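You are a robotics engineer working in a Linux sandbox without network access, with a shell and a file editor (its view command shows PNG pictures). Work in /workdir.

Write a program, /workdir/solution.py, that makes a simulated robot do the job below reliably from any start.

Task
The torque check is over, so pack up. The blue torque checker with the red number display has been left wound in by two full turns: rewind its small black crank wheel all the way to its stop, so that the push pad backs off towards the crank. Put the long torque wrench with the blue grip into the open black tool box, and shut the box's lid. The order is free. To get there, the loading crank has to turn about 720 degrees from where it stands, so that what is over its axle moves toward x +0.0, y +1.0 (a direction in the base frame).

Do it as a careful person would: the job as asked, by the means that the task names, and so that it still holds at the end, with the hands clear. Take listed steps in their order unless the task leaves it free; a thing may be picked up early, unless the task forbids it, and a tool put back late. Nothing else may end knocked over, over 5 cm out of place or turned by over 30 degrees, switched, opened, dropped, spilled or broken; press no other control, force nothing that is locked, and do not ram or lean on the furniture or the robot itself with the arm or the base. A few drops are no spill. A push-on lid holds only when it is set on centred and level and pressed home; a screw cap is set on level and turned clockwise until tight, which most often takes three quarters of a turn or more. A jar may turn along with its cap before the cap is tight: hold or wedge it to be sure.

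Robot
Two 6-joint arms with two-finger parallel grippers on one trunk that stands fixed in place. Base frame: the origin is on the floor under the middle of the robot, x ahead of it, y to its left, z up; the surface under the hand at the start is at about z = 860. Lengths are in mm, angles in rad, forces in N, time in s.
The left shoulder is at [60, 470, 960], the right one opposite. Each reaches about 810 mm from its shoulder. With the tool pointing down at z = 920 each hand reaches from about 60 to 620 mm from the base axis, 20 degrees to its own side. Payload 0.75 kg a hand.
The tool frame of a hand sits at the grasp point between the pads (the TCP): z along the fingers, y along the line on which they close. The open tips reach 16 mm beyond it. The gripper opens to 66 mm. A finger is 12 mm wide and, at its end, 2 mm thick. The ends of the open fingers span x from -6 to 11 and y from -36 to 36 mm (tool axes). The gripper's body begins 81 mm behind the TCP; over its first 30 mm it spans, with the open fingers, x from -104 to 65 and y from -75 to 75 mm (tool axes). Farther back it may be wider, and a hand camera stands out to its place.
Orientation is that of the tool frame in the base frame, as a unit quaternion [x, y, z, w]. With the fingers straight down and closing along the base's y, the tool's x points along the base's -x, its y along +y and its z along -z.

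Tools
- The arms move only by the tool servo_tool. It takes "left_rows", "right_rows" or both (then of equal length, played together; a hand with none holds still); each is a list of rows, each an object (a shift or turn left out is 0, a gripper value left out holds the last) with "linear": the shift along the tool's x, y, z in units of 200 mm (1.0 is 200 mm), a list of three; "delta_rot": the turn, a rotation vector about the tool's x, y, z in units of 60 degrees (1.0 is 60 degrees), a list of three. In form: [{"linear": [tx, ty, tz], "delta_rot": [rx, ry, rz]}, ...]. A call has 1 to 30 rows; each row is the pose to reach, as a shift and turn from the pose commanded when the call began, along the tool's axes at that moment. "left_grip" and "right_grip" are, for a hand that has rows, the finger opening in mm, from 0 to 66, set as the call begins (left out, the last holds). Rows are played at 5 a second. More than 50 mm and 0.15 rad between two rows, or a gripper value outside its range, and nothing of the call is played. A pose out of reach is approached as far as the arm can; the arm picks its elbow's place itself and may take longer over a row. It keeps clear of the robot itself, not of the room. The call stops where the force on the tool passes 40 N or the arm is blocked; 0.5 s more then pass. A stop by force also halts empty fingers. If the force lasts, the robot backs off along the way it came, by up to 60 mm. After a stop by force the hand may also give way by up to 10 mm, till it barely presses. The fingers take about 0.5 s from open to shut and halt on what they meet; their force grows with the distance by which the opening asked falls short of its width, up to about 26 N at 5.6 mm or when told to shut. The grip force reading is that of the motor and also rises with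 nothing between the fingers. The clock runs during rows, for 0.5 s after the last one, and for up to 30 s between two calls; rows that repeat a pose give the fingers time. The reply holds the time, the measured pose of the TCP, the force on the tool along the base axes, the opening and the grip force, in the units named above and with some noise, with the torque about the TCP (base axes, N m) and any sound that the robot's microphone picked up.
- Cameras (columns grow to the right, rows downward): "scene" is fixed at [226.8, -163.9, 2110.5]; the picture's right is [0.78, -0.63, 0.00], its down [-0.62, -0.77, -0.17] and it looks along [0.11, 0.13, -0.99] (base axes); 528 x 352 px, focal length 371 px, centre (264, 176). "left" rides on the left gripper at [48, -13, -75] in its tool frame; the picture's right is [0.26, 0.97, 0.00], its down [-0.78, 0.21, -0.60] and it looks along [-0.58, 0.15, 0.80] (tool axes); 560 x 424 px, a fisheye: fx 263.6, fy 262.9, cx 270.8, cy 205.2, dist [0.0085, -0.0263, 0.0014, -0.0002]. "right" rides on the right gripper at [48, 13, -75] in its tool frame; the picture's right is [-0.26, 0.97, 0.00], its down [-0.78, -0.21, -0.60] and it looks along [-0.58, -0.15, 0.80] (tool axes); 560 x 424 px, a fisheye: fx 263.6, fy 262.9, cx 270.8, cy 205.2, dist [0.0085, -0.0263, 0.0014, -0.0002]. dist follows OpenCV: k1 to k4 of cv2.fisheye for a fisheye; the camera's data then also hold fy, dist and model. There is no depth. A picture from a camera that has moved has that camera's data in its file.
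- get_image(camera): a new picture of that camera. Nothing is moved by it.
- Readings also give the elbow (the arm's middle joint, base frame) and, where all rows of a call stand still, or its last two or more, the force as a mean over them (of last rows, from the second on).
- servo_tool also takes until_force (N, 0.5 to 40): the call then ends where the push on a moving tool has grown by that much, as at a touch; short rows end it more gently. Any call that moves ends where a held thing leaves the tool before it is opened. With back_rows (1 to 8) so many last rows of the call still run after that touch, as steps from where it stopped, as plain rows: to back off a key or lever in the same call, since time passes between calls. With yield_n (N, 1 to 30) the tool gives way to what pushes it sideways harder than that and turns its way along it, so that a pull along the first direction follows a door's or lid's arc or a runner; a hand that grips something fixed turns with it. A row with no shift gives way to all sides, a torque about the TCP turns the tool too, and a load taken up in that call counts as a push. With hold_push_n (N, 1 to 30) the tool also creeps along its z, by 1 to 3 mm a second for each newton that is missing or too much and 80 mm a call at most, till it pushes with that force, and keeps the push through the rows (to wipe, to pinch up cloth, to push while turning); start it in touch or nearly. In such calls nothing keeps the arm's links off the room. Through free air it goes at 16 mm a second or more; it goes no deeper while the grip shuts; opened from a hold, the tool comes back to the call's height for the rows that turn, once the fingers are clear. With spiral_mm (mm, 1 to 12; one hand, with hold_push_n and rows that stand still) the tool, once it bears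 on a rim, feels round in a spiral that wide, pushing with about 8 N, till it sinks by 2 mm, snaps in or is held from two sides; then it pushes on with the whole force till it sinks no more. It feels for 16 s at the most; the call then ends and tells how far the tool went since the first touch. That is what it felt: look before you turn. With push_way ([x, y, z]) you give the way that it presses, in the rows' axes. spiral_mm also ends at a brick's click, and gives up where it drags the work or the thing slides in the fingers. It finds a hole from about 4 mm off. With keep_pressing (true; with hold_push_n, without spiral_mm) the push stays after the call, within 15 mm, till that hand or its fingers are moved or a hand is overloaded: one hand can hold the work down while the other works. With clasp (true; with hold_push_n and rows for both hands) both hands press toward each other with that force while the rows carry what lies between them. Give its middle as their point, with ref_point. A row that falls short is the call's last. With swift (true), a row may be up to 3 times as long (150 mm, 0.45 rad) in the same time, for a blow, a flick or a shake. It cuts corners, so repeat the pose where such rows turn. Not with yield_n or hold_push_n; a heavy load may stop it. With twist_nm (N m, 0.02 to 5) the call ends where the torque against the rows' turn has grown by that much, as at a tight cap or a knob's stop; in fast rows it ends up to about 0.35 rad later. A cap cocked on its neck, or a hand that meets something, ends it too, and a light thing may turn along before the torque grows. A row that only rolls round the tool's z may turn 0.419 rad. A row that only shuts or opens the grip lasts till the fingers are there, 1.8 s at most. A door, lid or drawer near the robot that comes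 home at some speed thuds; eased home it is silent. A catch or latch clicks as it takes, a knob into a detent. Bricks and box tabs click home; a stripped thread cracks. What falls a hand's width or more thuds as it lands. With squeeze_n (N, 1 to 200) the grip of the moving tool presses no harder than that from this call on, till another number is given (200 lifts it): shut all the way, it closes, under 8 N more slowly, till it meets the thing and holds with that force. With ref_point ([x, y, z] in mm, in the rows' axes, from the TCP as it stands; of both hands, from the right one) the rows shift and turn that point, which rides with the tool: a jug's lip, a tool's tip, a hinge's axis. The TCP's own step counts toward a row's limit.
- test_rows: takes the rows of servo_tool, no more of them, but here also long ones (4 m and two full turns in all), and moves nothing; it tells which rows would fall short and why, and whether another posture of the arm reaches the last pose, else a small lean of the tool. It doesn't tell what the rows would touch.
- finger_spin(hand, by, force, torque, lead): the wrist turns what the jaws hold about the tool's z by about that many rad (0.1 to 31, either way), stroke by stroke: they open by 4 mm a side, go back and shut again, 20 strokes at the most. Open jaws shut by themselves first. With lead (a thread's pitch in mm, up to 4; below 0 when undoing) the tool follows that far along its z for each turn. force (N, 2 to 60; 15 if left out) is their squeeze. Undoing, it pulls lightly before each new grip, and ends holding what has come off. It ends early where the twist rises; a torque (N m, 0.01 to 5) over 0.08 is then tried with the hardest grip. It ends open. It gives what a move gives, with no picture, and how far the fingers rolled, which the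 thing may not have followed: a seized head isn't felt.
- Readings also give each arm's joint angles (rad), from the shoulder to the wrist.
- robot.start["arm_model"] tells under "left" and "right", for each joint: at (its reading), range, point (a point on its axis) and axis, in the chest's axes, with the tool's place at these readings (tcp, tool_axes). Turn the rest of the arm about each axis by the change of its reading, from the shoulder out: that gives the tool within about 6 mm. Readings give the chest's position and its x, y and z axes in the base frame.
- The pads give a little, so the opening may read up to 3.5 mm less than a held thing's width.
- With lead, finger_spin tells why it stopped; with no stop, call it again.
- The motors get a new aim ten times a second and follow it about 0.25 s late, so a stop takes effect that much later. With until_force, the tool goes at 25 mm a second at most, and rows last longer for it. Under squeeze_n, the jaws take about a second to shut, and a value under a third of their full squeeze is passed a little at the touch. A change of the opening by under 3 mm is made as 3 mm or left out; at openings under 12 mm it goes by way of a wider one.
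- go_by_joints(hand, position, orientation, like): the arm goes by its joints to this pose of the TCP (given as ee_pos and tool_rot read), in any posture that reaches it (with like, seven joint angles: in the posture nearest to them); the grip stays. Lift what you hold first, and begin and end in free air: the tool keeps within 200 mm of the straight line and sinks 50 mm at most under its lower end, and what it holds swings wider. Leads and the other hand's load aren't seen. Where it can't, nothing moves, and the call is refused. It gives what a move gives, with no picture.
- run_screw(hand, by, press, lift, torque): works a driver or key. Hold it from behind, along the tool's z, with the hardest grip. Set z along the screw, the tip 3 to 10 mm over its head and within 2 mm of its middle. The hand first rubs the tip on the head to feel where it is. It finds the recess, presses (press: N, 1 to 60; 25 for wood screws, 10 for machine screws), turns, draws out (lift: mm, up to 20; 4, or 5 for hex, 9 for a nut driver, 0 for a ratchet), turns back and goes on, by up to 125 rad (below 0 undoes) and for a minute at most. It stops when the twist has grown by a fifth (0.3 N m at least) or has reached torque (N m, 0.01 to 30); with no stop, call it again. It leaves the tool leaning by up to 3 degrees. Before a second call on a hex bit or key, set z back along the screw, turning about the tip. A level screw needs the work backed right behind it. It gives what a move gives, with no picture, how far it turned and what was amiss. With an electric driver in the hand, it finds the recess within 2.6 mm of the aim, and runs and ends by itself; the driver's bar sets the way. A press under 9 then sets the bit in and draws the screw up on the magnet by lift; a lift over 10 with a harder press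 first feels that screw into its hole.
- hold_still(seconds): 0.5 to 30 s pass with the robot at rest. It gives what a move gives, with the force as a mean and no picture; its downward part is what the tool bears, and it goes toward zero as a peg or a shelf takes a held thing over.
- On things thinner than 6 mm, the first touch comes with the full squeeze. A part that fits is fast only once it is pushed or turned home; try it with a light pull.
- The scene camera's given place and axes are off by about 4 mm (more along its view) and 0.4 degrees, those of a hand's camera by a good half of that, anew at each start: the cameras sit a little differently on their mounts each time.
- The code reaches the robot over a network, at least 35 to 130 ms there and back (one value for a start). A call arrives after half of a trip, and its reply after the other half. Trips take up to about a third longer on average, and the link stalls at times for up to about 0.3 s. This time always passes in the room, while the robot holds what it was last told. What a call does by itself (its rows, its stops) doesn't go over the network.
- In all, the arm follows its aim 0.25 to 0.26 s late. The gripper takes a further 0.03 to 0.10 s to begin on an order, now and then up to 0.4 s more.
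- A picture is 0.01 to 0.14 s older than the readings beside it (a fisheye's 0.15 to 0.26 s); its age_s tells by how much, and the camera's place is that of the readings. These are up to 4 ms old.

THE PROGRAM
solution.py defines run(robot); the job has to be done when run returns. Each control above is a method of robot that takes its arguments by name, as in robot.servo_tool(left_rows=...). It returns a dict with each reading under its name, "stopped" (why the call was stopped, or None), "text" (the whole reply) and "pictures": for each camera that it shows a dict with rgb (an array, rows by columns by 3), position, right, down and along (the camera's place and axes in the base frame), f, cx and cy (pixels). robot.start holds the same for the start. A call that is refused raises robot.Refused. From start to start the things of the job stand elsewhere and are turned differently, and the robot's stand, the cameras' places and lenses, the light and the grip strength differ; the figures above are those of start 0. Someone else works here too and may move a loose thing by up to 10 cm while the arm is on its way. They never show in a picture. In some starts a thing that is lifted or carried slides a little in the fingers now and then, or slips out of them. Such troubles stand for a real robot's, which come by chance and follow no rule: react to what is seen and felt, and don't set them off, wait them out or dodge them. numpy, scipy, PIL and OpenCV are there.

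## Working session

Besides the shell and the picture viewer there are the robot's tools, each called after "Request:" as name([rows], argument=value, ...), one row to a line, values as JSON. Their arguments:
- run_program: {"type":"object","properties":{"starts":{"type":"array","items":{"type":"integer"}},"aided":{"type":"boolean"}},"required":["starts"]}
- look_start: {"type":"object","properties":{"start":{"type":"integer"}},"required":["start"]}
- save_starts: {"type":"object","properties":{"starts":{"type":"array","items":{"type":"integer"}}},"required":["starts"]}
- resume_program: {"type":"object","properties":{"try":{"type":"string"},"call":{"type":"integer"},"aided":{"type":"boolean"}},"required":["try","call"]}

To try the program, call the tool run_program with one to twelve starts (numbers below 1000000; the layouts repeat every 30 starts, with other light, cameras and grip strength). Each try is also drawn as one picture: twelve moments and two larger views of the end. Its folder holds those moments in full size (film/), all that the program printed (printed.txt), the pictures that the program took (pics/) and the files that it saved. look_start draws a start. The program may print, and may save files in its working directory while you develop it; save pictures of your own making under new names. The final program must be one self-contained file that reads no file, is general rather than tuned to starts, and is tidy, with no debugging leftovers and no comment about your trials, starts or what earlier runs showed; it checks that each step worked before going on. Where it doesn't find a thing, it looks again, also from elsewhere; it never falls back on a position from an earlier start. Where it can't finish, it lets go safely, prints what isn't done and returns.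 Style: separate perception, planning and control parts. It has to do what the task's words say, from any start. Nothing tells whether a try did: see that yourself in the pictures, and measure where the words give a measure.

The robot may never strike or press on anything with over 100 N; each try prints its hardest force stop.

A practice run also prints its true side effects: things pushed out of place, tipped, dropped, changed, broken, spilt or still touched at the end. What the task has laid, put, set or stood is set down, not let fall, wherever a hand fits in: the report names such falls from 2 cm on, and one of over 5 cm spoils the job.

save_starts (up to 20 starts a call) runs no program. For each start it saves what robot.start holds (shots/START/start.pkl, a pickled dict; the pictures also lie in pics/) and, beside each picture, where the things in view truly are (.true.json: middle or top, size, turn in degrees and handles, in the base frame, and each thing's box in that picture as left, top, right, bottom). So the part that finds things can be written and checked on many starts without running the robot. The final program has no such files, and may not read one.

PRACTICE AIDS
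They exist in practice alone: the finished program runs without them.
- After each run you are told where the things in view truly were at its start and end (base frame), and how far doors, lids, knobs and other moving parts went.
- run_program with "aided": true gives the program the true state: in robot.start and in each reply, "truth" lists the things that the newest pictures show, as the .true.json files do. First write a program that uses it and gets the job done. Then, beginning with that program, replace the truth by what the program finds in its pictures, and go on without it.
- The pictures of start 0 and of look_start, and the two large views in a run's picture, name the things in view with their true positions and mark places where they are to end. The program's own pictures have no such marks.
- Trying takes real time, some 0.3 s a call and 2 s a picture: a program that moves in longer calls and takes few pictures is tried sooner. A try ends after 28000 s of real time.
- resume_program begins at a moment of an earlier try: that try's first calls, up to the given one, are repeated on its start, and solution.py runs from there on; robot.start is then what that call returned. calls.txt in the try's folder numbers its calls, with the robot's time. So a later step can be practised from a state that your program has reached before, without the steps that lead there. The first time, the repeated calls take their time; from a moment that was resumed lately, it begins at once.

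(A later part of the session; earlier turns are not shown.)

```bash
cd /workdir; cat src/h_task.py
```

```text
class Workplace:
    """The two arms, and what the cameras have shown of the bench."""
    LOOKOUTS = (("right", (250, -250, 1235)), ("left", (250, 250, 1235)), ("right", (270, -620, 1170)),
                ("left", (270, 560, 1170)))

    def __init__(self, robot):
        self.robot = robot
        self.arms = {side: Arm(robot, side) for side in ("left", "right")}
        self.kins = {side: arm.kin for side, arm in self.arms.items()}
        self.scene = self.box = self.checker = self.wrench = None
        self.clutter = []

    @property
    def joints(self):
        return {side: arm.joints for side, arm in self.arms.items()}

    @property
    def clicks(self):
        return sum(arm.clicks for arm in self.arms.values())

    def view(self, camera):
        picture = self.robot.get_image(camera=camera)["pictures"][camera]
        if camera == "scene":
            parts = [arm_spheres(arm.kin, arm.joints, hand_spheres(arm.opening, tips=True)) for arm in self.arms.values()]
            return View(picture, np.vstack([np.column_stack(part) for part in parts]))
        arm = self.arms[camera]
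        fingers = finger_spheres(arm.opening)
        return View(picture, np.column_stack([carry(arm.pose, fingers[:, :3]), fingers[:, 3]]))

    def search(self, name, find):
        """Looks for a thing in the scene; failing that, with the hands elsewhere and with their cameras."""
        found = find(self.scene)
        for side, place in self.LOOKOUTS:
            if found is not None:
                break
            self.travel(self.arms[side], frame(place, POINTING_DOWN))
            found = find(self.view("scene")) or find(self.view(side))
            self.go_home(self.arms[side])
        if found is None:
            raise Trouble(f"the {name} is not to be seen")
        return found

    def survey(self, with_wrench=False):
        """Brings the hands out of the way and finds the things anew."""
        for arm in self.arms.values():
            self.go_home(arm)
        self.scene = self.view("scene")
        self.box = self.search("tool box", lambda view: find_box(view, self.box))
        self.checker = find_checker(self.scene, solids_of(self.box)) or self.checker
        self.wrench = None
        if with_wrench:
            self.wrench = self.search("wrench", lambda view: find_wrench(view, self.box, solids_of(self.checker)))
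        self.clutter = find_clutter(self.scene, solids_of(self.box, self.checker, self.wrench))

    def box_has_moved(self, view):
        """Tells whether the view shows the box elsewhere than it was known to be, and notes its new place."""
        seen = find_box(view, self.box)
        if seen is None or seen.is_open != self.box.is_open or not moved(self.box, seen):
            return False
        self.box = seen
        return True

    def obstacles(self, *things):
        """For each arm: the things, the other arm, the room and the clutter."""
        common = BENCH_SOLIDS + (self.checker.surroundings() if self.checker else []) + self.clutter + solids_of(*things)
        return {side: common + arm_solids(other.kin, other.joints)
                for side, other in zip(self.arms, reversed(self.arms.values()))}

    def travel(self, arm, goal, load=np.empty((0, 4))):
        """Takes an arm to a goal around all that is known; `load` holds the spheres of what it carries."""
        solids = self.obstacles(self.box, self.checker, self.wrench)[arm.side]
        arm.travel(goal, np.vstack([hand_spheres(arm.opening, tips=True), load]), solids)

    def go_home(self, arm):
        if np.linalg.norm(arm.short_of(arm.home)) > 20:
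            self.travel(arm, arm.home)


def chosen(plan, what):
    """The arm's side and the details of a rated plan, if it is good enough."""
    rating, side, details = plan
    if rating < -15:
        raise Trouble(f"no hand has the room and reach to {what}")
    return side, details


class WrenchJob:
    """Takes the wrench from where it lies and lays it on the floor of the box."""
    undone = "the wrench is not laid in the box"
    SHAFT_READS, TIGHT = (12, 19), 6

    def __init__(self, place):
        self.place, self.taken_from = place, None
        self.in_box = self.unset = self.doubted = False

    def is_done(self):
        place, self.in_box = self.place, False
        place.survey(with_wrench=True)
        self.in_box = place.box.holds(place.wrench.ends()).all()
        return self.in_box and not self.unset

    def work(self):
        place = self.place
        if not place.box.is_open:
            raise Trouble("the lid of the box is not open")
        setting = place.kins, place.wrench, place.box, place.obstacles(place.box, place.checker)
        picking = plan_pick(*setting)
        if picking[0] < self.TIGHT and not self.in_box:
            sliding = plan_sliding(*setting, free_slides(place.scene, place.wrench))
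            if sliding[0] > picking[0] + 5:
                side, (grasp, shift) = chosen(sliding, "slide the wrench clear")
                return self.slide(place.arms[side], grasp, shift)
        side, grasp = chosen(picking, "move the wrench")
        return self.transfer(place.arms[side], grasp)

    def slide(self, arm, grasp, shift):
        self.take(arm, grasp)
        try:
            arm.move(shifted(arm.pose, 3 * Z))
            arm.move(shifted(arm.pose, shift), 6)
        finally:
            arm.grip(DROP_OPENING + 10)
            arm.move(shifted(arm.pose, 60 * Z), 12)

    def transfer(self, arm, grasp):
        self.take(arm, grasp)
        in_hand, self.taken_from = np.linalg.inv(grasp), arm.pose
        self.unset = self.unset or self.holding(arm)
        try:
            if not self.holding(arm):
                arm.grip(PICK_OPENING)
            arm.move(shifted(self.taken_from, LOOK_HEIGHT * Z), 12)
            self.check_hold(arm)
            self.lay_in_box(arm, self.carry_over_box(arm, in_hand))
        finally:
            if self.holding(arm):
                self.put_back(arm, in_hand)

    def holding(self, arm):
        return self.SHAFT_READS[0] < arm.opening < self.SHAFT_READS[1]

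    def check_hold(self, arm):
        if not self.holding(arm):
            raise Trouble("the wrench's shaft is not in the fingers")

    def check_still(self):
        """Makes sure that nobody has moved the wrench or the box. The arm may hide it, so it is doubted only once."""
        place = self.place
        view = place.view("scene")
        if place.box_has_moved(view):
            raise Trouble("the box has been moved")
        seen = find_wrench(view, place.box, solids_of(place.checker), place.wrench)
        if moved(place.wrench, seen) if seen else not self.doubted:
            self.doubted = seen is None
            raise Trouble("the wrench is not where it was")

    def take(self, arm, grasp):
        """Comes down on the wrench, feels for the ground it lies on, and shuts the fingers."""
        place, wrench = self.place, self.place.wrench
        arm.grip(PICK_OPENING)
        place.travel(arm, shifted(wrench.pose @ grasp, LOOK_HEIGHT * Z))
        self.check_still()
        arm.settle(shifted(wrench.pose @ grasp, CLOSE_LOOK_HEIGHT * Z), 15)
        self.check_still()
        hold = (sight_lying_wrench(place.view(arm.side), wrench, LIGHT if self.in_box else COOL) or wrench).pose @ grasp
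        arm.settle(shifted(hold, 45 * Z))
        arm.grip(DROP_OPENING + 10)
        arm.move(shifted(hold, 22 * Z), 8)
        arm.touch_down(shifted(hold, 22 * Z), 36)
        arm.grip(DROP_OPENING - 3)
        arm.touch_down(arm.pose, 8)
        arm.grip(0)
        place.wrench = None

    def carry_over_box(self, arm, in_hand):
        """Brings the wrench to the start of its way down into the box, and returns that way."""
        place, sighted = self.place, False
        for _ in range(5):
            solids = place.obstacles(place.box, place.checker)[arm.side]
            rating, path = plan_placing(arm.kin, place.box, in_hand, solids, arm.joints)
            chosen((rating, arm.side, path), "lay the wrench in the box")
            place.travel(arm, path[0], wrench_spheres(in_hand))
            self.check_hold(arm)
            view = place.view("scene")
            if place.box_has_moved(view):
                continue
            slide = held_wrench_slide(view, Wrench(arm.pose @ in_hand), place.box.solids())
            if abs(slide) < (9 if sighted else 4):
                return path
            in_hand, sighted = shifted(in_hand, slide * in_hand[:3, 0]), True
        raise Trouble("the wrench can't be lined up with the box")

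    def lay_in_box(self, arm, path):
        way = pose_way(path[:-1], 12, 0.04)
        try:
            arm.follow(way[1:])
            arm.settle(way[-1])
            self.set_down(arm, way[-1], 44, DROP_OPENING)
        finally:
            arm.back_out(way)

    def put_back(self, arm, in_hand):
        """Sets a wrench that is still in the fingers down where it was taken from."""
        over, near = (shifted(self.taken_from, height * Z) for height in (LOOK_HEIGHT, 20))
        self.place.travel(arm, over, wrench_spheres(in_hand))
        arm.move(near, 12)
        self.set_down(arm, near, 32, PICK_OPENING)
        arm.move(over, 12)

    def set_down(self, arm, start, reach, opening):
        arm.touch_down(start, reach)
        self.check_hold(arm)
        arm.grip(opening)
        self.unset = False


class LidJob:
    """Tips the lid forward and presses it into its catch."""
    undone = "the lid of the box is not shut and latched"

    def __init__(self, place):
        self.place, self.clicks_before = place, place.clicks

    def is_done(self):
        self.place.survey()
        return not self.place.box.is_open and self.place.clicks > self.clicks_before

    def work(self):
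        if self.place.box.is_open:
            self.tip()
        else:
            self.press()

    def reach_for(self, planner, what):
        """Plans a stroke on the lid and brings the shut fingers to its start."""
        place = self.place
        side, path = chosen(planner(place.kins, place.joints, place.box, place.obstacles(place.checker)), what)
        arm = place.arms[side]
        arm.grip(0)
        place.travel(arm, path[0])
        if place.box_has_moved(place.view("scene")):
            raise Trouble("the box has been moved")
        return arm, path

    def tip(self):
        place = self.place
        arm, path = self.reach_for(plan_tipping, "tip the lid")
        way = pose_way(path, 10)
        try:
            arm.follow(way[1:])
        except Trouble:
            arm.back_out(way)
            raise
        place.box = find_box(place.view("scene"), place.box) or replace(place.box, lid=Box.ON_CATCH)

    def press(self):
        arm, (over, on) = self.reach_for(plan_pressing, "press the lid")
        clicks = arm.clicks
        arm.move(shifted(on, 18 * Z), 8)
        for depth in range(-12, 53, 4):
            if not arm.attempt([shifted(on, -depth * Z)]) or arm.clicks > clicks:
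                break
        arm.move(over, 12)


class CrankJob:
    """Turns the crank stroke by stroke, with a look after each, until it goes no farther."""
    undone = "the crank is not wound back to its stop"
    WOUND_IN, STALLED = rad(720), rad(8)
    OPENING, SQUEEZE, WHEEL_READS = 36, 20, (8, 18)

    def __init__(self, place):
        self.place, self.at_stop = place, False
        self.first_angle, self.angle = None, 0.0

    def is_done(self):
        self.place.survey()
        return self.at_stop

    def work(self):
        place = self.place
        if place.checker is None:
            place.checker = place.search("torque checker", lambda view: find_checker(view, solids_of(place.box)))
        side, (lean, roll) = chosen(plan_cranking(place.kins, place.checker, place.obstacles(place.box)), "turn the crank")
        arm, lookout = place.arms[side], crank_lookout(place.checker, lean)
        checker = self.sight(arm, lookout)
        while self.angle - self.first_angle < 1.6 * self.WOUND_IN:
            before = self.angle
            resisted = not self.stroke(arm, *crank_stroke(checker, lean, roll, self.angle))
            checker = self.sight(arm, lookout)
            if self.angle - before < self.STALLED:
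                self.at_stop = resisted and self.angle - self.first_angle > 0.96 * self.WOUND_IN
                if self.at_stop:
                    return
                raise Trouble("the crank did not follow the hand")
        raise Trouble("the crank turns on without a stop")

    def sight(self, arm, lookout):
        """Notes how the crank stands, and returns the checker's place as this arm's readings have it."""
        place = self.place
        arm.grip(66)
        place.travel(arm, lookout)
        seen = sight_crank(place.view(arm.side), arm.pose, place.checker, solids_of(place.box))
        if seen is None:
            raise Trouble("the hand's camera does not show the crank")
        checker, angle = seen
        self.angle += wrap(angle - self.angle)
        if self.first_angle is None:
            self.first_angle = self.angle
        return checker

    def stroke(self, arm, pinch, path):
        """Takes the crank along a path. Returns False if it resisted on the way."""
        back = -70 * path[0, :3, 2]
        arm.grip(self.OPENING if pinch else 0)
        self.place.travel(arm, shifted(path[0], back))
        try:
            arm.settle(path[0], 10)
            if pinch:
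                arm.grip(0, self.SQUEEZE)
                if not self.WHEEL_READS[0] < arm.opening < self.WHEEL_READS[1]:
                    raise Trouble("the crank's wheel is not in the fingers")
            return arm.drive(path)
        finally:
            arm.relax()
            if pinch:
                arm.grip(self.OPENING)
            arm.move(shifted(arm.pose, back), 12)


def carry_out(job, tries):
    """Works at a job until it checks out as done."""
    for tries_left in range(tries, -1, -1):
        try:
            if job.is_done():
                return True
            if tries_left:
                job.work()
        except (Trouble, job.place.robot.Refused) as trouble:
            print(f"Trouble: {trouble}")
    return False


def run(robot):
    place, undone = Workplace(robot), []
    wrench = WrenchJob(place)
    if not carry_out(wrench, 10):
        undone.append(wrench.undone)
    if not (wrench.in_box and carry_out(LidJob(place), 7)):
        undone.append(LidJob.undone)
    if not carry_out(CrankJob(place), 8):
        undone.append(CrankJob.undone)
    print("Not done: " + "; ".join(undone) if undone else "All done.")
```

```bash
cd /workdir; cat src/d_planning.py src/e_plan_jobs.py
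```

```text
# ======================================================================================
# Planning
# ======================================================================================

class Kinematics:
    """An arm's six joints: waist, shoulder, elbow, forearm roll, wrist bend, tool roll.

    Only postures with the elbow up and a positive wrist bend are used, so a pose has one solution.
    """
    TOOL = np.column_stack([-Z, Y, X])
    LEAST_BEND = 0.2

    def __init__(self, model, chest):
        shoulder, elbow, wrist = (np.array(model["point"][i]) for i in (1, 3, 5))
        self.shoulder = shoulder + chest
        self.upper, self.fore = np.linalg.norm(elbow - shoulder), np.linalg.norm(wrist - elbow)
        self.hand = np.linalg.norm(model["tcp"] - wrist)
        self.crook = np.arctan2((elbow - shoulder)[0], (elbow - shoulder)[2]) - model["at"][1]
        self.low, self.high = np.array(model["range"])[[0, 1, 3, 4, 5, 6]].T
        self.low[4] = self.LEAST_BEND

    def links(self, q):
        """Elbow position(s) and tool pose(s) for joint angles (..., 6)."""
        waist = turn(Z, q[..., 0])
        elbow = self.shoulder + (waist @ turn(Y, q[..., 1] + self.crook))[..., 2] * self.upper
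        forearm = waist @ turn(Y, q[..., 1] + q[..., 2] - np.pi / 2)
        hand = forearm @ turn(X, q[..., 3]) @ turn(Y, q[..., 4]) @ turn(X, q[..., 5])
        return elbow, frame(elbow + forearm[..., 0] * self.fore + hand[..., 0] * self.hand, hand @ self.TOOL)

    def pose(self, q):
        return self.links(q)[1]

    def joints(self, pose):
        """Joint angles for tool pose(s); the arm is stretched out towards what it cannot reach."""
        wrist = pose[..., :3, 3] - pose[..., :3, 2] * self.hand - self.shoulder
        out, up = np.hypot(wrist[..., 0], wrist[..., 1]), wrist[..., 2]
        span = np.hypot(out, up)
        waist = np.arctan2(wrist[..., 1], wrist[..., 0])
        spread = (self.upper ** 2 + span ** 2 - self.fore ** 2) / (2 * self.upper * span)
        lean = np.arctan2(out, up) - np.arccos(np.clip(spread, -1, 1))
        dip = -np.arctan2(up - self.upper * np.cos(lean), out - self.upper * np.sin(lean))
        m = np.swapaxes(turn(Z, waist) @ turn(Y, dip), -1, -2) @ pose[..., :3, :3] @ self.TOOL.T
        return np.stack([waist, lean - self.crook, dip - lean + self.crook + np.pi / 2,
                         np.arctan2(m[..., 1, 0], -m[..., 2, 0]), np.arccos(np.clip(m[..., 0, 0], -1, 1)),
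                         np.arctan2(m[..., 0, 1], m[..., 0, 2])], -1)

    def elbow_bend(self, q):
        return q[..., 2] - self.crook

    def slack(self, q):
        """How far the joints are from their limits, and the elbow from being straight."""
        to_limits = np.minimum(q - self.low, self.high - q).min(-1)
        return np.minimum(to_limits, 0.5 * (self.elbow_bend(q) - 0.35))


TIP = 16.0


BODY_SPHERES = np.array(
    [(x, y, -92, 15) for x in (-8, 10) for y in np.linspace(-61, 61, 6)]
    + [(x, y, z, r) for x, z, r in ((53, -86, 14), (-72, -122, 20), (-96, -116, 20)) for y in (-11, 11)]
    + [(-45, 0, -128, 14), (-5, 0, -120, 28), (0, 0, -157, 35), (0, 0, -197, 38)])


def finger_spheres(opening):
    """Spheres (x, y, z, radius) that cover the fingers, in the tool frame, from the tips back."""
    finger = (3, 2, 12, 4), (5, 4, 5, 5), (7, 7, -3, 7), (11, 12, -20, 9), (15, 16, -38, 12), (17, 18, -58, 12)
    return np.array([(i * x, j * (opening / 2 + y), z, r) for x, y, z, r in finger for i in (-1, 1) for j in (-1, 1)])


def hand_spheres(opening, tips):
    fingers = finger_spheres(opening)
    return np.vstack([fingers if tips else fingers[-8:], BODY_SPHERES])


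def wrench_spheres(in_hand):
    """Spheres that cover a wrench whose pose in the tool frame is `in_hand`."""
    points = carry(in_hand, np.outer(np.linspace(-152, 152, 11), X))
    return np.column_stack([points, np.full(len(points), 16.0)])


def arm_spheres(kin, q, hand):
    """Centres (..., n, 3) and radii of the spheres that cover an arm with its hand."""
    elbow, tool = kin.links(q)
    wrist = tool[..., :3, 3] - tool[..., :3, 2] * kin.hand
    fore, upper = np.linspace(0.13, 1, 8)[:, None], np.linspace(0.15, 0.6, 4)[:, None]
    centres = [carry(tool, hand[:, :3]), wrist[..., None, :] * (1 - fore) + elbow[..., None, :] * fore,
               elbow[..., None, :] * (1 - upper) + kin.shoulder * upper]
    return np.concatenate(centres, -2), np.concatenate([hand[:, 3], [36, 34, 30, 26, 26, 26, 32, 42], [38] * 4])


def arm_solids(kin, q):
    """A resting arm as an obstacle for the other one."""
    elbow, tool = kin.links(q)
    wrist = tool[:3, 3] - tool[:3, 2] * kin.hand
    solids = blocks(tool, (-115, 65, -75, 75, -235, -75), (-30, 30, -62, 62, -75, TIP))
    for start, end in ((kin.shoulder - 100 * Z, kin.shoulder), (kin.shoulder, elbow), (elbow, wrist)):
        along = Rotation.align_vectors([end - start], [X])[0].as_matrix()
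        solids += blocks(frame(start, along), (-35, np.linalg.norm(end - start) + 35, -38, 38, -38, 38))
    return solids


def clearance(kin, q, hand, solids):
    """Least distance between the arm at joint angles (..., 6) and the solids."""
    centres, radii = arm_spheres(kin, q, hand)
    flat = centres.reshape(-1, 3).astype(np.float32)
    least = np.full(len(flat), np.inf, np.float32)
    for pose, half in solids:
        pose = pose.astype(np.float32)
        beyond = np.maximum(np.abs((flat - pose[:3, 3]) @ pose[:3, :3]) - half.astype(np.float32), 0)
        least = np.minimum(least, np.einsum("ij,ij->i", beyond, beyond))
    return (np.sqrt(least).reshape(centres.shape[:-1]) - radii).min(-1)


def room(kin, poses, hand, solids):
    """Rates paths (n, k, 4, 4) by their least clearance, less a charge near the joints' limits.

    `solids` holds one list of obstacles for each of the k steps. Paths that can't be followed get -inf.
    """
    q = kin.joints(poses)
    slack = kin.slack(q).min(-1)
    usable = (slack > 0.03) & (np.abs(np.diff(q, axis=1)).max((1, 2), initial=0) < 1.0)
    rating = np.full(len(poses), -np.inf)
    if usable.any():
        gaps = np.min([clearance(kin, q[usable, k], hand, around) for k, around in enumerate(solids)], 0)
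        rating[usable] = np.minimum(gaps, 28) - 80 * np.maximum(0.22 - slack[usable], 0)
    return rating


SWAY = np.array([1, 1, 1, 0.5, 0.5, 0.4])


def joint_line(start, end, step=0.05):
    return np.linspace(start, end, 2 + int((np.abs(end - start) * SWAY).max() / step))[1:]


def plan_route(kin, start, goal, hand, solids):
    """Joint angles along a way through free air, found by growing random trees from both ends."""
    rng = np.random.default_rng(0)
    ends = np.array([start, goal])
    end_gaps = clearance(kin, ends, hand, solids)
    least_slack = min(0.12, kin.slack(ends).min() - 0.01)

    def free(q, wanted):
        needed = np.minimum(wanted, (end_gaps - 3 + 60 * (np.abs(q[:, None] - ends) * SWAY).max(-1)).min(-1))
        return (clearance(kin, q, hand, solids) >= needed) & (kin.slack(q) >= least_slack)

    def grow(tree, target, wanted):
        """Extends a tree (a list of ways from its root) towards the target and returns the new way."""
        way = tree[np.argmin(np.linalg.norm((np.array([way[-1] for way in tree]) - target) * SWAY, axis=1))]
        line = joint_line(way[-1], target)
        for q in line[np.cumprod(free(line, wanted)) > 0]:
            way = way + [q]
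            tree.append(way)
        return way

    def straightened(way, wanted):
        route, here = [], 0
        while here < len(way) - 1:
            there = next((k for k in range(len(way) - 1, here + 1, -1)
                          if free(joint_line(way[here], way[k]), wanted).all()), here + 1)
            route += list(joint_line(way[here], way[there]))
            here = there
        return route

    for wanted in (35, 22, 10):
        between = kin.pose(start + rng.uniform(-0.1, 1.1, (600, 1)) * (goal - start))
        spread = np.linspace(0.3, 1.3, 600)[:, None]
        targets = kin.joints(frame(between[:, :3, 3] + spread * rng.normal((-30, 0, 40), (110, 110, 70), (600, 3)),
                                   spin(spread * rng.normal(0, (0.2, 0.2, 0.6), (600, 3))) @ between[:, :3, :3]))
        trees = [[start]], [[goal]]
        for k, target in enumerate([goal, *targets[free(targets, wanted)]]):
            one = grow(trees[k % 2], target, wanted)
            other = grow(trees[1 - k % 2], one[-1], wanted)
            if np.allclose(one[-1], other[-1]):
                way = (one + other[::-1])[::1 if k % 2 == 0 else -1]
                back = straightened([start, *straightened(way, wanted)][::-1], wanted)
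                return np.array([goal, *back][-2::-1])
    raise Trouble("there is no free way for the arm")




# ---- the wrench ----------------------------------------------------------------------

PICK_OPENING, DROP_OPENING = 50.0, 30.0
LOOK_HEIGHT, CLOSE_LOOK_HEIGHT, OVER_RIM = 110.0, 55.0, 45.0


def wrench_grasp(flip, pitch, roll, along=Wrench.BALANCE):
    """Tool pose(s) in the frame of a lying wrench, the fingers across it."""
    rotation = turn(X, roll) @ turn(Y, pitch) @ turn(Z, flip) @ POINTING_DOWN
    return frame(np.multiply.outer(along, X) - rotation[..., 2] * (TIP - 12), rotation)


def awkwardness(pitch, roll):
    return 9 * np.abs(pitch) + 12 * np.abs(roll) + 12 * roll ** 2


def rising(poses, heights):
    """Paths (n, k, 4, 4) that go straight up from the poses."""
    return shifted(poses[:, None], np.outer(heights, Z))


def unrolled(in_hand):
    """The held wrench's pose in the tool frame, rolled about its shaft so that the hand is above it."""
    shaft = unit(in_hand[:3, 0] * (1, 0, 1))
    upright = np.column_stack([shaft, Y, np.cross(shaft, Y)])
    return frame(in_hand[:3, 3], upright if upright[2, 2] < 0 else upright * (1, -1, -1))


def plan_placing(kin, box, in_hand, solids, start):
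    """The rating and the tool's path of the best way to lower a held wrench to the box's floor.

    It comes in tipped and levels out inside, which leaves more room at its ends and shortens the reach.
    """
    end, nearer, across, roll, tip = lattice((0, np.pi), (0, 10), (-24, -12, 0, 12, 24), rad([-12, -6, 0, 6, 12]),
                                             rad([-30, -22, -14, 14, 22, 30])).T
    rest, half = box.FLOOR + Wrench.RADIUS, Wrench.HALF_LENGTH
    low_end_inset, low_end_height, part = np.array([(22, box.RIM + OVER_RIM, 1), (22, box.RIM - 25, 1), (8, rest + 45, 0.8),
                                                    (0, rest + 30, 0.3), (0, rest + 25, 0), (0, rest, 0)]).T
    tips = np.outer(tip, part)
    along = np.sign(tip)[:, None] * (nearer[:, None] + half - low_end_inset - half * np.cos(tips))
    middles = np.broadcast_arrays(along, across[:, None], low_end_height + half * np.abs(np.sin(tips)))
    attitudes = turn(Y, tips) @ (turn(Z, end) @ turn(X, roll))[:, None]
    paths = box.pose @ frame(np.stack(middles, -1), attitudes) @ np.linalg.inv(unrolled(in_hand))
    rating = room(kin, paths, hand_spheres(DROP_OPENING, tips=False), [solids] * len(part))
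    rating -= 0.3 * nearer + 0.05 * np.abs(across) + 8 * np.abs(roll) + 10 * (np.abs(tip) - rad(14))
    rating -= 0.7 * np.abs(kin.joints(paths[:, 0]) - start)[:, 3:].sum(-1)
    return rating.max(), paths[np.argmax(rating)]


def rated_grasps(kin, wrench, solids):
    """The arm's grasps of a lying wrench, each as (rating, tool pose in the wrench's frame, joints when lifted)."""
    rolls, hand = rad(np.arange(-40, 41, 5)), hand_spheres(PICK_OPENING, tips=False)
    for flip, pitch in lattice((0, np.pi), rad(np.arange(-40, 41, 8))):
        grasps = wrench_grasp(flip, pitch, rolls)
        paths = rising(wrench.pose @ grasps, (0, 40, LOOK_HEIGHT))
        rating = room(kin, paths, hand, [solids] * 3) - awkwardness(pitch, rolls)
        best = np.argmax(rating)
        if rating[best] > -18:
            lifted = kin.joints(paths[best, -1])
            yield rating[best] - 0.7 * abs(lifted[5]) - 0.5 * flip, grasps[best], lifted


def plan_pick(kins, wrench, box, solids):
    """The rating, arm and grasp that best suit taking the wrench from where it lies to the box."""
    plans = [(-np.inf, None, None)]
    for side, kin in kins.items():
        for picking, grasp, lifted in rated_grasps(kin, wrench, solids[side]):
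            placing, _ = plan_placing(kin, box, np.linalg.inv(grasp), solids[side], lifted)
            plans.append((0.6 * min(picking, placing) + 0.2 * (picking + placing), side, grasp))
    return max(plans, key=lambda plan: plan[0])


def plan_sliding(kins, wrench, box, solids, shifts):
    """The rating, arm, and grasp and shift that best slide the wrench out of a tight spot, to be picked up there."""
    along, flip, pitch, roll = lattice((-120, -80, -40, 0, 40, 90, 140), (0, np.pi), rad(np.arange(-40, 41, 20)),
                                       rad(np.arange(-36, 37, 9))).T
    grasps, hand = wrench_grasp(flip, pitch, roll, along), hand_spheres(PICK_OPENING, tips=False)
    plans = [(-np.inf, None, None)]
    for shift in shifts:
        later = plan_pick(kins, Wrench(shifted(wrench.pose, shift)), box, solids)[0]
        holds = wrench.pose @ grasps
        paths = np.concatenate([rising(holds, (LOOK_HEIGHT, 40, 0)), rising(shifted(holds, shift), (0, 60))], 1)
        for side, kin in kins.items():
            sliding = room(kin, paths, hand, [solids[side]] * 5) - awkwardness(pitch, roll) - 0.03 * np.abs(along)
            rating = 0.6 * min(sliding.max(), later) + 0.2 * (sliding.max() + later)
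            plans.append((rating, side, (grasps[np.argmax(sliding)], shift)))
    return max(plans, key=lambda plan: plan[0])


# ---- the lid -------------------------------------------------------------------------

LID_GAP, LID_TIPPED = 30.0, rad(48)


def resting_on_lid(spots, rotations):
    """Tool poses in the lid's frame at which the shut fingers, turned as given, bear on its top at the spots."""
    poses = frame(spots - TIP * rotations[..., 2], rotations)
    fingers = finger_spheres(0)
    x, y, z = np.moveaxis(carry(poses, fingers[:, :3]), -1, 0)
    beside = np.maximum(np.maximum(Box.LID_FRONT - y, np.abs(x) - Box.HALF_LENGTH), 0)
    below = np.where(beside < fingers[:, 3], np.sqrt(np.abs(fingers[:, 3] ** 2 - beside ** 2)) - z, -np.inf)
    return shifted(poses, (Box.LID_TOP + below.max(-1))[..., None] * Z)


def hand_attitudes(tilts):
    """Rotations of a hand that is tilted from pointing down, to all sides and rolled all ways, and their tilts."""
    tilt, bearing, roll = lattice(rad(tilts), rad(np.arange(0, 360, 20)), rad(np.arange(0, 360, 45))).T
    return turn(Z, bearing) @ turn(Y, tilt) @ turn(Z, roll - bearing) @ POINTING_DOWN, tilt


def lid_stroke(box, spot, rotations, angles):
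    """Paths that start clear of the lid and bear on a spot of its top at each angle; the hand keeps its attitude."""
    lids = box.lid_pose(angles)
    holds = resting_on_lid(spot, np.swapaxes(lids[:, :3, :3], 1, 2) @ rotations[:, None])
    return np.concatenate([lids[0] @ shifted(holds[:, :1], LID_GAP * Z), lids @ holds], 1)


def plan_tipping(kins, joints, box, solids):
    """The rating, arm and path that best tip the lid forward from behind, till its weight takes it down."""
    angles = np.linspace(box.lid, min(box.lid - 0.2, LID_TIPPED), 6)
    rotations, tilt = hand_attitudes(np.arange(0, 121, 15))
    swept = [replace(box, lid=angle).solids()[Box.BODY_SOLIDS:] for angle in np.linspace(0, angles[-1], 5)]
    plans = []
    for side, kin in kins.items():
        around = [solids[side] + replace(box, lid=angle).solids() + (sum(swept, []) if angle < Box.FALLS_FROM else [])
                  for angle in (box.lid, *angles)]
        for along, radius in lattice((-160, -110, 0, 110, 160), (150, 170)):
            paths = lid_stroke(box, np.array([along, -radius, 0]), rotations, angles)
            rating = room(kin, paths, BODY_SPHERES, around) - 3 * tilt - 0.025 * abs(along)
            rating -= 0.7 * np.abs(kin.joints(paths[:, 0]) - joints[side])[:, 3:].sum(-1)
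            rating -= 0.06 * np.linalg.norm(np.diff(paths[:, 1:, :3, 3], axis=1), axis=-1).sum(-1)
            plans.append((rating.max(), side, paths[np.argmax(rating)]))
    return max(plans, key=lambda plan: plan[0])


def plan_pressing(kins, joints, box, solids):
    """The rating, arm and path (over the lid, then on it) that best press the lid's front into its catch."""
    rotations, tilt = hand_attitudes(np.arange(0, 61, 10))
    shut, plans = replace(box, lid=0.0), []
    for side, kin in kins.items():
        for along in (-130, -65, 0, 65, 130):
            paths = lid_stroke(shut, np.array([along, Box.LID_FRONT + 30, 0]), rotations, np.zeros(1))
            paths[:, 0, 2, 3] += -Box.LID_FRONT * np.sin(box.lid)
            rating = room(kin, paths, BODY_SPHERES, [solids[side] + shut.solids()] * 2) - 14 * tilt - 0.03 * abs(along)
            rating -= 0.7 * np.abs(kin.joints(paths[:, 0]) - joints[side])[:, 3:].sum(-1)
            plans.append((rating.max(), side, paths[np.argmax(rating)]))
    return max(plans, key=lambda plan: plan[0])


# ---- the crank -----------------------------------------------------------------------

def crank_lookout(checker, lean):
    """The tool pose from which the hand's camera sees the wheel's face with the peg."""
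    attitude = turn(X, -lean) @ turn(Y, rad(-10)) @ POINTING_DOWN
    return checker.pose @ frame(Checker.peg(0, -43) - 90 * attitude[:, 2] * (0, 1, 1), attitude)


def crank_stroke(checker, lean, roll, peg):
    """Whether to pinch, and the tool's path, for the next part of a turn. The hand leans about the axle.

    The fingers push the peg while it is on their side of the wheel. Otherwise they pinch the wheel's rim.
    """
    peg = wrap(peg - lean + rad(125)) - rad(125)
    pinch = peg < rad(-50)
    if pinch:
        first, last, tips = max(rad(-60), peg + rad(65)), rad(60), (np.mean(Checker.WHEEL_SPAN), 0, -9)
    else:
        first, last, tips = peg - rad(20), rad(72), (np.mean(Checker.PEG_SPAN), -17, -18)
    places = Checker.peg(np.arange(first, last, rad(2)), 0) + tips + TIP * Z
    return pinch, checker.pose @ frame(rotation=turn(X, -lean)) @ frame(places, turn(Z, roll) @ POINTING_DOWN)


def plan_cranking(kins, checker, solids):
    """The rating, arm, and lean and roll of its hand, that leave the most room for the strokes."""
    plans, hand = [], hand_spheres(20, tips=True)
    for lean, roll in lattice(rad(np.arange(0, 56, 5)), rad([90, -90])):
        strokes = [crank_stroke(checker, lean, roll, lean + peg)[1][::8] for peg in rad([-45, 180])]
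        poses = np.concatenate([*strokes, [crank_lookout(checker, lean)]])[:, None]
        for side, kin in kins.items():
            rating = room(kin, poses, hand, [solids[side] + checker.solids(with_crank=False)]).min()
            plans.append((rating - 20 * abs(lean - rad(30)) + np.sign(roll), side, (lean, roll)))
    return max(plans, key=lambda plan: plan[0])
```

```bash
cd /workdir; cat src/c_perception.py src/cc_models.py
```

```text
# ======================================================================================
# Perception: outlines of the things are fitted to the edges in the pictures
# ======================================================================================

COOL, BLUE, LIGHT = range(3)
MARK = np.dtype([("at", "f4", 3), ("along", "f4", 3), ("out", "f4", 3), ("faces", "f4", (2, 3)),
                 ("radius", "f4"), ("depth", "f4"), ("shade", "i4"), ("weight", "f4")])


def marks(at, along, out, shade, weight=1.0, faces=0, radius=0, depth=25):
    """Places on an outline where a shade is stronger inside than outside (weaker if weight < 0).

    The outline runs `radius` beside `at`, on the side `out`, and the inside is at least `depth` wide.
    Where the normals of two `faces` are given, it is an outline only while just one of them is seen.
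    """
    made = np.zeros(len(at), MARK)
    for name, value in zip(MARK.names, (at, along, out, faces, radius, depth, shade, weight)):
        made[name] = value
    return made


def edge(start, end, out, shade, count, **options):
    start, end = np.array(start, float), np.array(end, float)
    part = (np.arange(count)[:, None] + 0.5) / count
    return marks(start + part * (end - start), unit(end - start), out, shade, **options)


def rod(start, end, radius, shade, count, **options):
    side = np.cross(Z, np.subtract(end, start))
    return np.concatenate([edge(start, end, way * side, shade, count, radius=radius, depth=radius, **options)
                           for way in (-1, 1)])


def rod_end(middle, radius, facing, shade, count, with_face=True, **options):
    """The round edge at an end of a rod that lies along x; the shade may or may not cover the end's face."""
    radial = turn(X, np.arange(count) * 2 * np.pi / count) @ Z
    faces = np.stack([radial, np.broadcast_to(facing * X if with_face else -Z, radial.shape)], 1)
    return marks(middle + radius * radial, np.cross(X, radial), facing * X + with_face * radial, shade,
                 faces=faces, **options)


def block_outline(extent, shade, spacing, rounding=0.0, **options):
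    low, high = np.reshape(extent, (3, 2)).T + np.array([[rounding], [-rounding]])
    made = []
    for axis, first, second in lattice(range(3), (-1, 1), (-1, 1)):
        faces = np.eye(3)[[axis - 1, axis - 2]] * [[first], [second]]
        start = np.where(faces.sum(0) > 0, high, low)
        length = high[axis] - low[axis]
        made.append(edge(start, start + length * np.eye(3)[axis], faces.sum(0), shade, int(np.ceil(length / spacing)),
                         faces=faces, radius=rounding, **options))
    return np.concatenate(made)


def patch_outline(middle, half_a, half_b, shade, counts, **options):
    """The border of a flat rectangle."""
    return np.concatenate([edge(middle + way * out - along, middle + way * out + along, way * out, shade, count, **options)
                           for along, out, count in ((half_a, half_b, counts[0]), (half_b, half_a, counts[1]))
                           for way in (-1, 1)])


def crosses(eye, points, solids, spheres):
    """Tells for each point whether a solid or a sphere lies between it and the eye."""
    rays, hit = points - eye, np.zeros(len(points), bool)
    for pose, half in solids:
        start, ray = (eye - pose[:3, 3]) @ pose[:3, :3], rays @ pose[:3, :3] + 1e-9
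        near, far = np.sort([(-half - start) / ray, (half - start) / ray], axis=0)
        hit |= np.maximum(near.max(1), 0) < np.minimum(far.min(1), 1)
    offsets = spheres[:, :3] - eye
    part = np.clip(rays @ offsets.T / (rays ** 2).sum(1)[:, None], 0, 1)
    return hit | (np.linalg.norm(part[..., None] * rays[:, None] - offsets, axis=-1) < spheres[:, 3]).any(1)


class View:
    """A picture with its camera, and the spheres that cover the robot's own parts in front of it."""
    FISHEYE_CIRCLE = 1.03

    def __init__(self, picture, robot_spheres):
        self.picture, self.robot_spheres = picture, robot_spheres
        self.pose = frame(picture["position"], np.column_stack([picture[k] for k in ("right", "down", "along")]))
        self.fisheye = picture.get("model") == "fisheye"
        self.reaches, self.sharpness = ((14, 9, 6, 4, 2.5), 2) if self.fisheye else ((4, 3, 2, 1.5), 1.2)
        rgb = picture["rgb"].astype(np.float32)
        rgb *= 170 / max(np.percentile(rgb.mean(2), 85), 90)
        cool = rgb[..., 2] - rgb[..., 0]
        self.shades = np.stack([cool / 22, np.clip(cool - 4, 0, 50) / 10, np.sqrt(rgb.mean(2)) / 0.9])
        self.blurred = {}

    def pixels(self, points):
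        """Columns and rows of points in the camera's frame."""
        x, y, z = np.moveaxis(points, -1, 0)
        camera = self.picture
        if self.fisheye:
            off_axis = np.hypot(x, y) + 1e-6
            angle = np.arctan2(off_axis, z)
            scale = angle * np.polyval([*camera["dist"][::-1], 1], angle ** 2) / off_axis
        else:
            scale = 1 / np.maximum(z, 1)
        return camera["cx"] + camera["f"] * scale * x, camera["cy"] + camera.get("fy", camera["f"]) * scale * y

    def shows(self, column, row):
        height, width = self.shades.shape[1:]
        inside = (column > 1) & (column < width - 2) & (row > 1) & (row < height - 2)
        if self.fisheye:
            inside &= np.hypot(column - self.picture["cx"], row - self.picture["cy"]) < self.FISHEYE_CIRCLE * self.picture["f"]
        return inside

    def sample(self, shade, column, row, blur):
        if blur not in self.blurred:
            self.blurred[blur] = np.vstack([cv2.GaussianBlur(layer, (0, 0), blur) for layer in self.shades])
        return cv2.remap(self.blurred[blur], np.float32(column), np.float32(row + shade * self.shades.shape[1]),
                         cv2.INTER_LINEAR)

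    def look_up(self, layer, points):
        """A layer's values at points in the base frame; 0 outside the picture."""
        column, row = self.pixels(carry(np.linalg.inv(self.pose), points))
        shown = self.shows(column, row)
        return layer[np.int32(row * shown + 0.5), np.int32(column * shown + 0.5)] * shown

    def flanks(self, poses, outline, reach):
        """The pixels `reach` inside and outside each mark for each pose, and the weights of the marks in view."""
        seen = np.float32(np.linalg.inv(self.pose) @ poses)
        axes = np.swapaxes(seen[:, :3, :3], 1, 2)
        rays = outline["at"] + (axes @ seen[:, :3, 3:])[:, None, :, 0]
        across = unit(np.cross(outline["along"], rays)).astype(np.float32)
        across *= np.where(np.einsum("nmi,mi->nm", across, outline["out"]) < 0, -1, 1)[..., None]
        step = np.linalg.norm(rays, axis=-1) * np.float32(reach / self.picture["f"])
        inside, outside = (np.array(self.pixels((rays + across * (outline["radius"] + offset)[..., None]) @ axes))
                           for offset in (-np.minimum(step, outline["depth"]), step))
        counts = np.einsum("nmi,mki->nmk", rays, outline["faces"]).prod(-1) <= 0
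        return inside, outside, counts * self.shows(*inside) * self.shows(*outside) * np.abs(outline["weight"])

    def agreement(self, poses, outline, reach):
        """For each pose and mark: the contrast found within `reach` pixels (-1 to 1), and the mark's weight."""
        *flanks, weight = self.flanks(poses, outline, reach)
        inside, outside = (self.sample(outline["shade"], *pixels, max(0.6, reach / 2.5)) for pixels in flanks)
        contrast = (inside - outside) * np.sign(outline["weight"])
        return contrast / (np.abs(contrast) + 1), weight

    def misses(self, poses, outline, reach):
        """For each pose, by how many pixels the marks miss the edges that lie within `reach` at the first pose."""
        inside, outside, weight = self.flanks(poses, outline, 1)
        at, normal = (inside + outside) / 2, unit((outside - inside)[:, 0].T).T
        offsets = np.arange(-reach, reach + 0.1, 0.25)
        before, after = (self.sample(outline["shade"], *(at[:, :1] + normal[:, None] * (offsets[:, None] + side)), 0.6)
                         for side in (-0.8, 0.8))
        contrast = (before - after) * np.sign(outline["weight"])
        found = offsets[contrast.argmax(0)]
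        clear = (weight[0] > 0) & (contrast.max(0) > 0.4) & (np.abs(found) < reach)
        return (np.einsum("inm,im->nm", at - at[:, :1], normal) - found)[:, clear]

    def unhidden(self, pose, outline, solids):
        """The marks that neither the solids nor the robot hide."""
        eye, points = self.pose[:3, 3], carry(pose, outline["at"])
        points = points + unit(eye - points) * (14 + 1.5 * outline["radius"][:, None])
        return outline[~crosses(eye, points, solids, self.robot_spheres)]


@dataclass(frozen=True)
class Fit:
    """Fitted values, the weight of the marks in view, and how well these agree with the picture."""
    values: np.ndarray
    weight: float
    quality: float

    @property
    def merit(self):
        return self.weight * (self.quality - 0.15)


def tally(view, poses, outlines, reach):
    """For each guess, its summed agreement and the summed weight; `poses` holds all guesses for each outline."""
    total = np.zeros((2, len(poses[0])))
    for part_poses, outline in zip(poses, outlines):
        if len(outline):
            contrast, weight = view.agreement(part_poses, outline, reach)
            total += (contrast * weight).sum(1), weight.sum(1)
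    return total


def likely_guesses(view, model, guesses, spacing, count):
    """The best of many rough guesses, which lie `spacing` apart, and no two of them alike."""
    if not len(guesses):
        return []
    outlines = [outline[::2] for outline in model.outlines]
    score = np.concatenate([tally(view, model.poses(some), outlines, view.reaches[0])[0]
                            for some in np.array_split(guesses, 1 + len(guesses) // 2000)])
    best = []
    for _ in range(count):
        best.append(guesses[np.argmax(score)])
        score[(np.abs(guesses - best[-1]) <= 2.5 * np.array(spacing)).all(1)] = -np.inf
    return best


def visible_outlines(view, model, values):
    solids = model.solids(values)
    return [view.unhidden(pose, outline, solids) for pose, outline in zip(model.poses(values), model.outlines)]


def rated(view, model, values):
    score, weight = tally(view, model.poses(values[None]), visible_outlines(view, model, values), view.sharpness)[:, 0]
    return Fit(values, weight, score / max(weight, 1))


def close_in(view, model, guess, spread):
    """Improves a guess by drawing ever closer samples around the best ones so far."""
    rng = np.random.default_rng(0)
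    mean, scatter, free = guess, np.diag(spread ** 2), np.count_nonzero(spread)
    for reach in view.reaches:
        outlines = visible_outlines(view, model, mean)
        for _ in range(2 + free // 2):
            samples = rng.multivariate_normal(mean, scatter, 40 * free, method="eigh")
            score = tally(view, model.poses(samples), outlines, reach)[0]
            score -= 0.15 * (((samples - guess) / np.maximum(spread, 1e-9)) ** 2).sum(1)
            best = samples[np.argsort(-score)[:5 * free]]
            scatter = 0.3 * scatter + 0.7 * (best - mean).T @ (best - mean) / len(best)
            mean = best.mean(0)
    return mean


def snap(view, model, guess, spread, start):
    """Draws the outlines on to the nearest edges by robust least squares, with the guess as a prior."""
    nudges = np.vstack([np.zeros(len(guess)), 0.01 * np.eye(len(guess))])
    change = (start - guess) / np.maximum(spread, 1e-9)
    for reach in np.repeat(view.reaches[1:], 3):
        parts = zip(model.poses(guess + (change + nudges) * spread), visible_outlines(view, model, guess + change * spread))
        miss = np.hstack([np.empty((len(nudges), 0))]
                         + [view.misses(poses, outline, reach) for poses, outline in parts if len(outline)])
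        slope = (miss[1:] - miss[0]) / 0.01
        weighted = slope / (1 + (3 * miss[0] / reach) ** 2)
        change -= np.linalg.solve(weighted @ slope.T + np.eye(len(guess)), weighted @ miss[0] + change)
    return guess + change * spread


def best_fit(view, model, guesses, spread):
    """Fits the model from each guess, whose values may be off by about `spread`, and returns the best fit."""
    fits, spread = [], np.array(spread, float)
    for guess in np.array(guesses, float):
        fits.append(rated(view, model, snap(view, model, guess, spread, close_in(view, model, guess, spread))))
    return max(fits, key=lambda fit: fit.merit, default=Fit(None, 0.0, 0.0))


class OpenBoxModel:
    """Values: x, y, heading, lid angle."""
    LEAST_WEIGHT = 60

    def __init__(self):
        a, b, front, rounding = Box.HALF_LENGTH, Box.HALF_WIDTH, Box.LID_FRONT, 12
        walls = block_outline((-a, a, -b, b, 0, Box.RIM), COOL, 28)
        walls["at"] *= np.where(walls["at"][:, 2:] < 1, (0.985, 0.94, 1), 1)
        body = [walls[(walls["at"][:, 1] < b) | (walls["at"][:, 2] < Box.RIM)],
                patch_outline(Box.FLOOR * Z, Box.FLOOR_HALF_LENGTH * X, Box.FLOOR_HALF_WIDTH * Y, LIGHT, (14, 8))]
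        top = block_outline((-a, a, front, 0, -rounding, Box.LID_TOP), COOL, 28, rounding)
        lid = [top[(top["at"][:, 2] > 1) & (top["at"][:, 1] < -rounding - 1)]]
        for way in (-1, 1):
            latch = way * 113
            body.append(rod((latch - 20, -b - 4, 119), (latch + 20, -b - 4, 119), 3, LIGHT, 2))
            lid.append(patch_outline(np.array([latch, front - 1, 5.5]), 20 * X, 17.5 * Z, LIGHT, (3, 3), weight=1.5, depth=16))
            lid.append(edge((way * a, -10, 0), (way * a, front + 10, 0), (way, 0, -1), COOL, 7, faces=(way * X, -Z)))
        self.outlines = [np.concatenate(body), np.concatenate(lid)]

    @staticmethod
    def thing(values):
        x, y, yaw, lid = np.moveaxis(values, -1, 0)
        return Box(flat_pose(x, y, BENCH, yaw), np.clip(lid, Box.FALLS_FROM - 0.2, Box.WIDE_OPEN + 0.05))

    def poses(self, values):
        box = self.thing(values)
        return box.pose, box.lid_pose()

    def solids(self, values):
        return self.thing(values).solids()


class ShutBoxModel:
    """Values: x, y, heading. Lid and body show as one block, which looks the same from both sides."""
    LEAST_WEIGHT = 35

    def __init__(self):
        a, b, top = Box.HALF_LENGTH, Box.HALF_WIDTH, Box.RIM + Box.LID_TOP
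        block = block_outline((-a, a, -b, b, 0, top), COOL, 20, rounding=12)
        block["at"] *= np.where(block["at"][:, 2:] < 13, (0.985, 0.94, 1), 1)
        handle = patch_outline((top + 5) * Z, 85 * X, 13 * Y, LIGHT, (10, 3), weight=-1, depth=3)
        self.outlines = [np.concatenate([block[block["along"][:, 2] == 0], handle])]

    @staticmethod
    def thing(values):
        x, y, yaw = np.moveaxis(values, -1, 0)
        return Box(flat_pose(x, y, BENCH, yaw), Box.ON_CATCH)

    def poses(self, values):
        return [self.thing(values).pose]

    def solids(self, values):
        return []


class WrenchModel:
    """Values: x, y, z, heading and pitch in the frame `base`.

    Chrome is cooler than the bench and lighter than the box. Its flanks mirror the ground, so it looks slim.
    """

    def __init__(self, chrome, around=(), base=np.eye(4)):
        self.around, self.base = list(around), base
        end, grip, head, radius = Wrench.HALF_LENGTH - 2, Wrench.GRIP_FROM, Wrench.HEAD_TO, Wrench.RADIUS - 0.5
        shaft, side = (Wrench.SHAFT_RADIUS - 1, 13) if chrome == COOL else (3.5, 9)
        self.outlines = [np.concatenate([
            rod(grip * X, end * X, radius, BLUE, 10), rod(head * X, grip * X, shaft, chrome, 16),
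            rod_end(end * X, radius, 1, BLUE, 12, False), rod_end(grip * X, radius, -1, BLUE, 24, False),
            patch_outline((head - 13, 0, side), side * X, side * Y, chrome, (3, 3), depth=side)])]

    def thing(self, values):
        return Wrench(self.base @ frame(values[..., :3], turn(Z, values[..., 3]) @ turn(Y, values[..., 4])))

    def poses(self, values):
        return [self.thing(values).pose]

    def solids(self, values):
        return self.around


class CheckerModel:
    """Values: x, y, z, heading."""

    def __init__(self, around):
        self.around = list(around)
        face, back = Checker.WHEEL_SPAN
        outline = [block_outline(Checker.PLATE, COOL, 14)]
        for x, facing, shade in ((face, -1, LIGHT), (back, 1, LIGHT), (back, 1, BLUE)):
            outline.append(rod_end(x * X, Checker.WHEEL_RADIUS, facing, shade, 48, weight=-1.2, depth=8))
        for front, rear, _, half, _, top in (Checker.BEARING, Checker.ANVIL):
            outline.append(patch_outline((front + rear) / 2 * X + top * Z, (rear - front) / 2 * X, half * Y, BLUE, (4, 6),
                                         weight=-1, depth=14))
        outline += [rod((x, 40, z), (x, 280, z), Checker.RAIL_RADIUS, BLUE, 10, weight=-1) for x, z in Checker.RAILS]
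        self.outlines = [np.concatenate(outline)]

    @staticmethod
    def thing(values):
        return Checker(flat_pose(*np.moveaxis(values, -1, 0)))

    def poses(self, values):
        return [self.thing(values).pose]

    def solids(self, values):
        wheel = [(*Checker.WHEEL_SPAN, -y, y, -z, z) for y, z in ((38, 18), (30, 30), (18, 38))]
        return self.around + blocks(self.thing(values).pose, Checker.BEARING, Checker.ANVIL, Checker.DISPLAY, *wheel)


class Askew:
    """A model as a hand's camera sees it, with three more values: the hand is turned otherwise than it reads."""

    def __init__(self, model, tool):
        self.model, self.outlines, self.pivot = model, model.outlines, tool[:3, 3]

    def skew(self, values):
        return frame(self.pivot, spin(values[..., -3:])) @ frame(-self.pivot)

    def poses(self, values):
        return [self.skew(values) @ pose for pose in self.model.poses(values[..., :-3])]

    def solids(self, values):
        return [(self.skew(values) @ pose, half) for pose, half in self.model.solids(values[:-3])]
```

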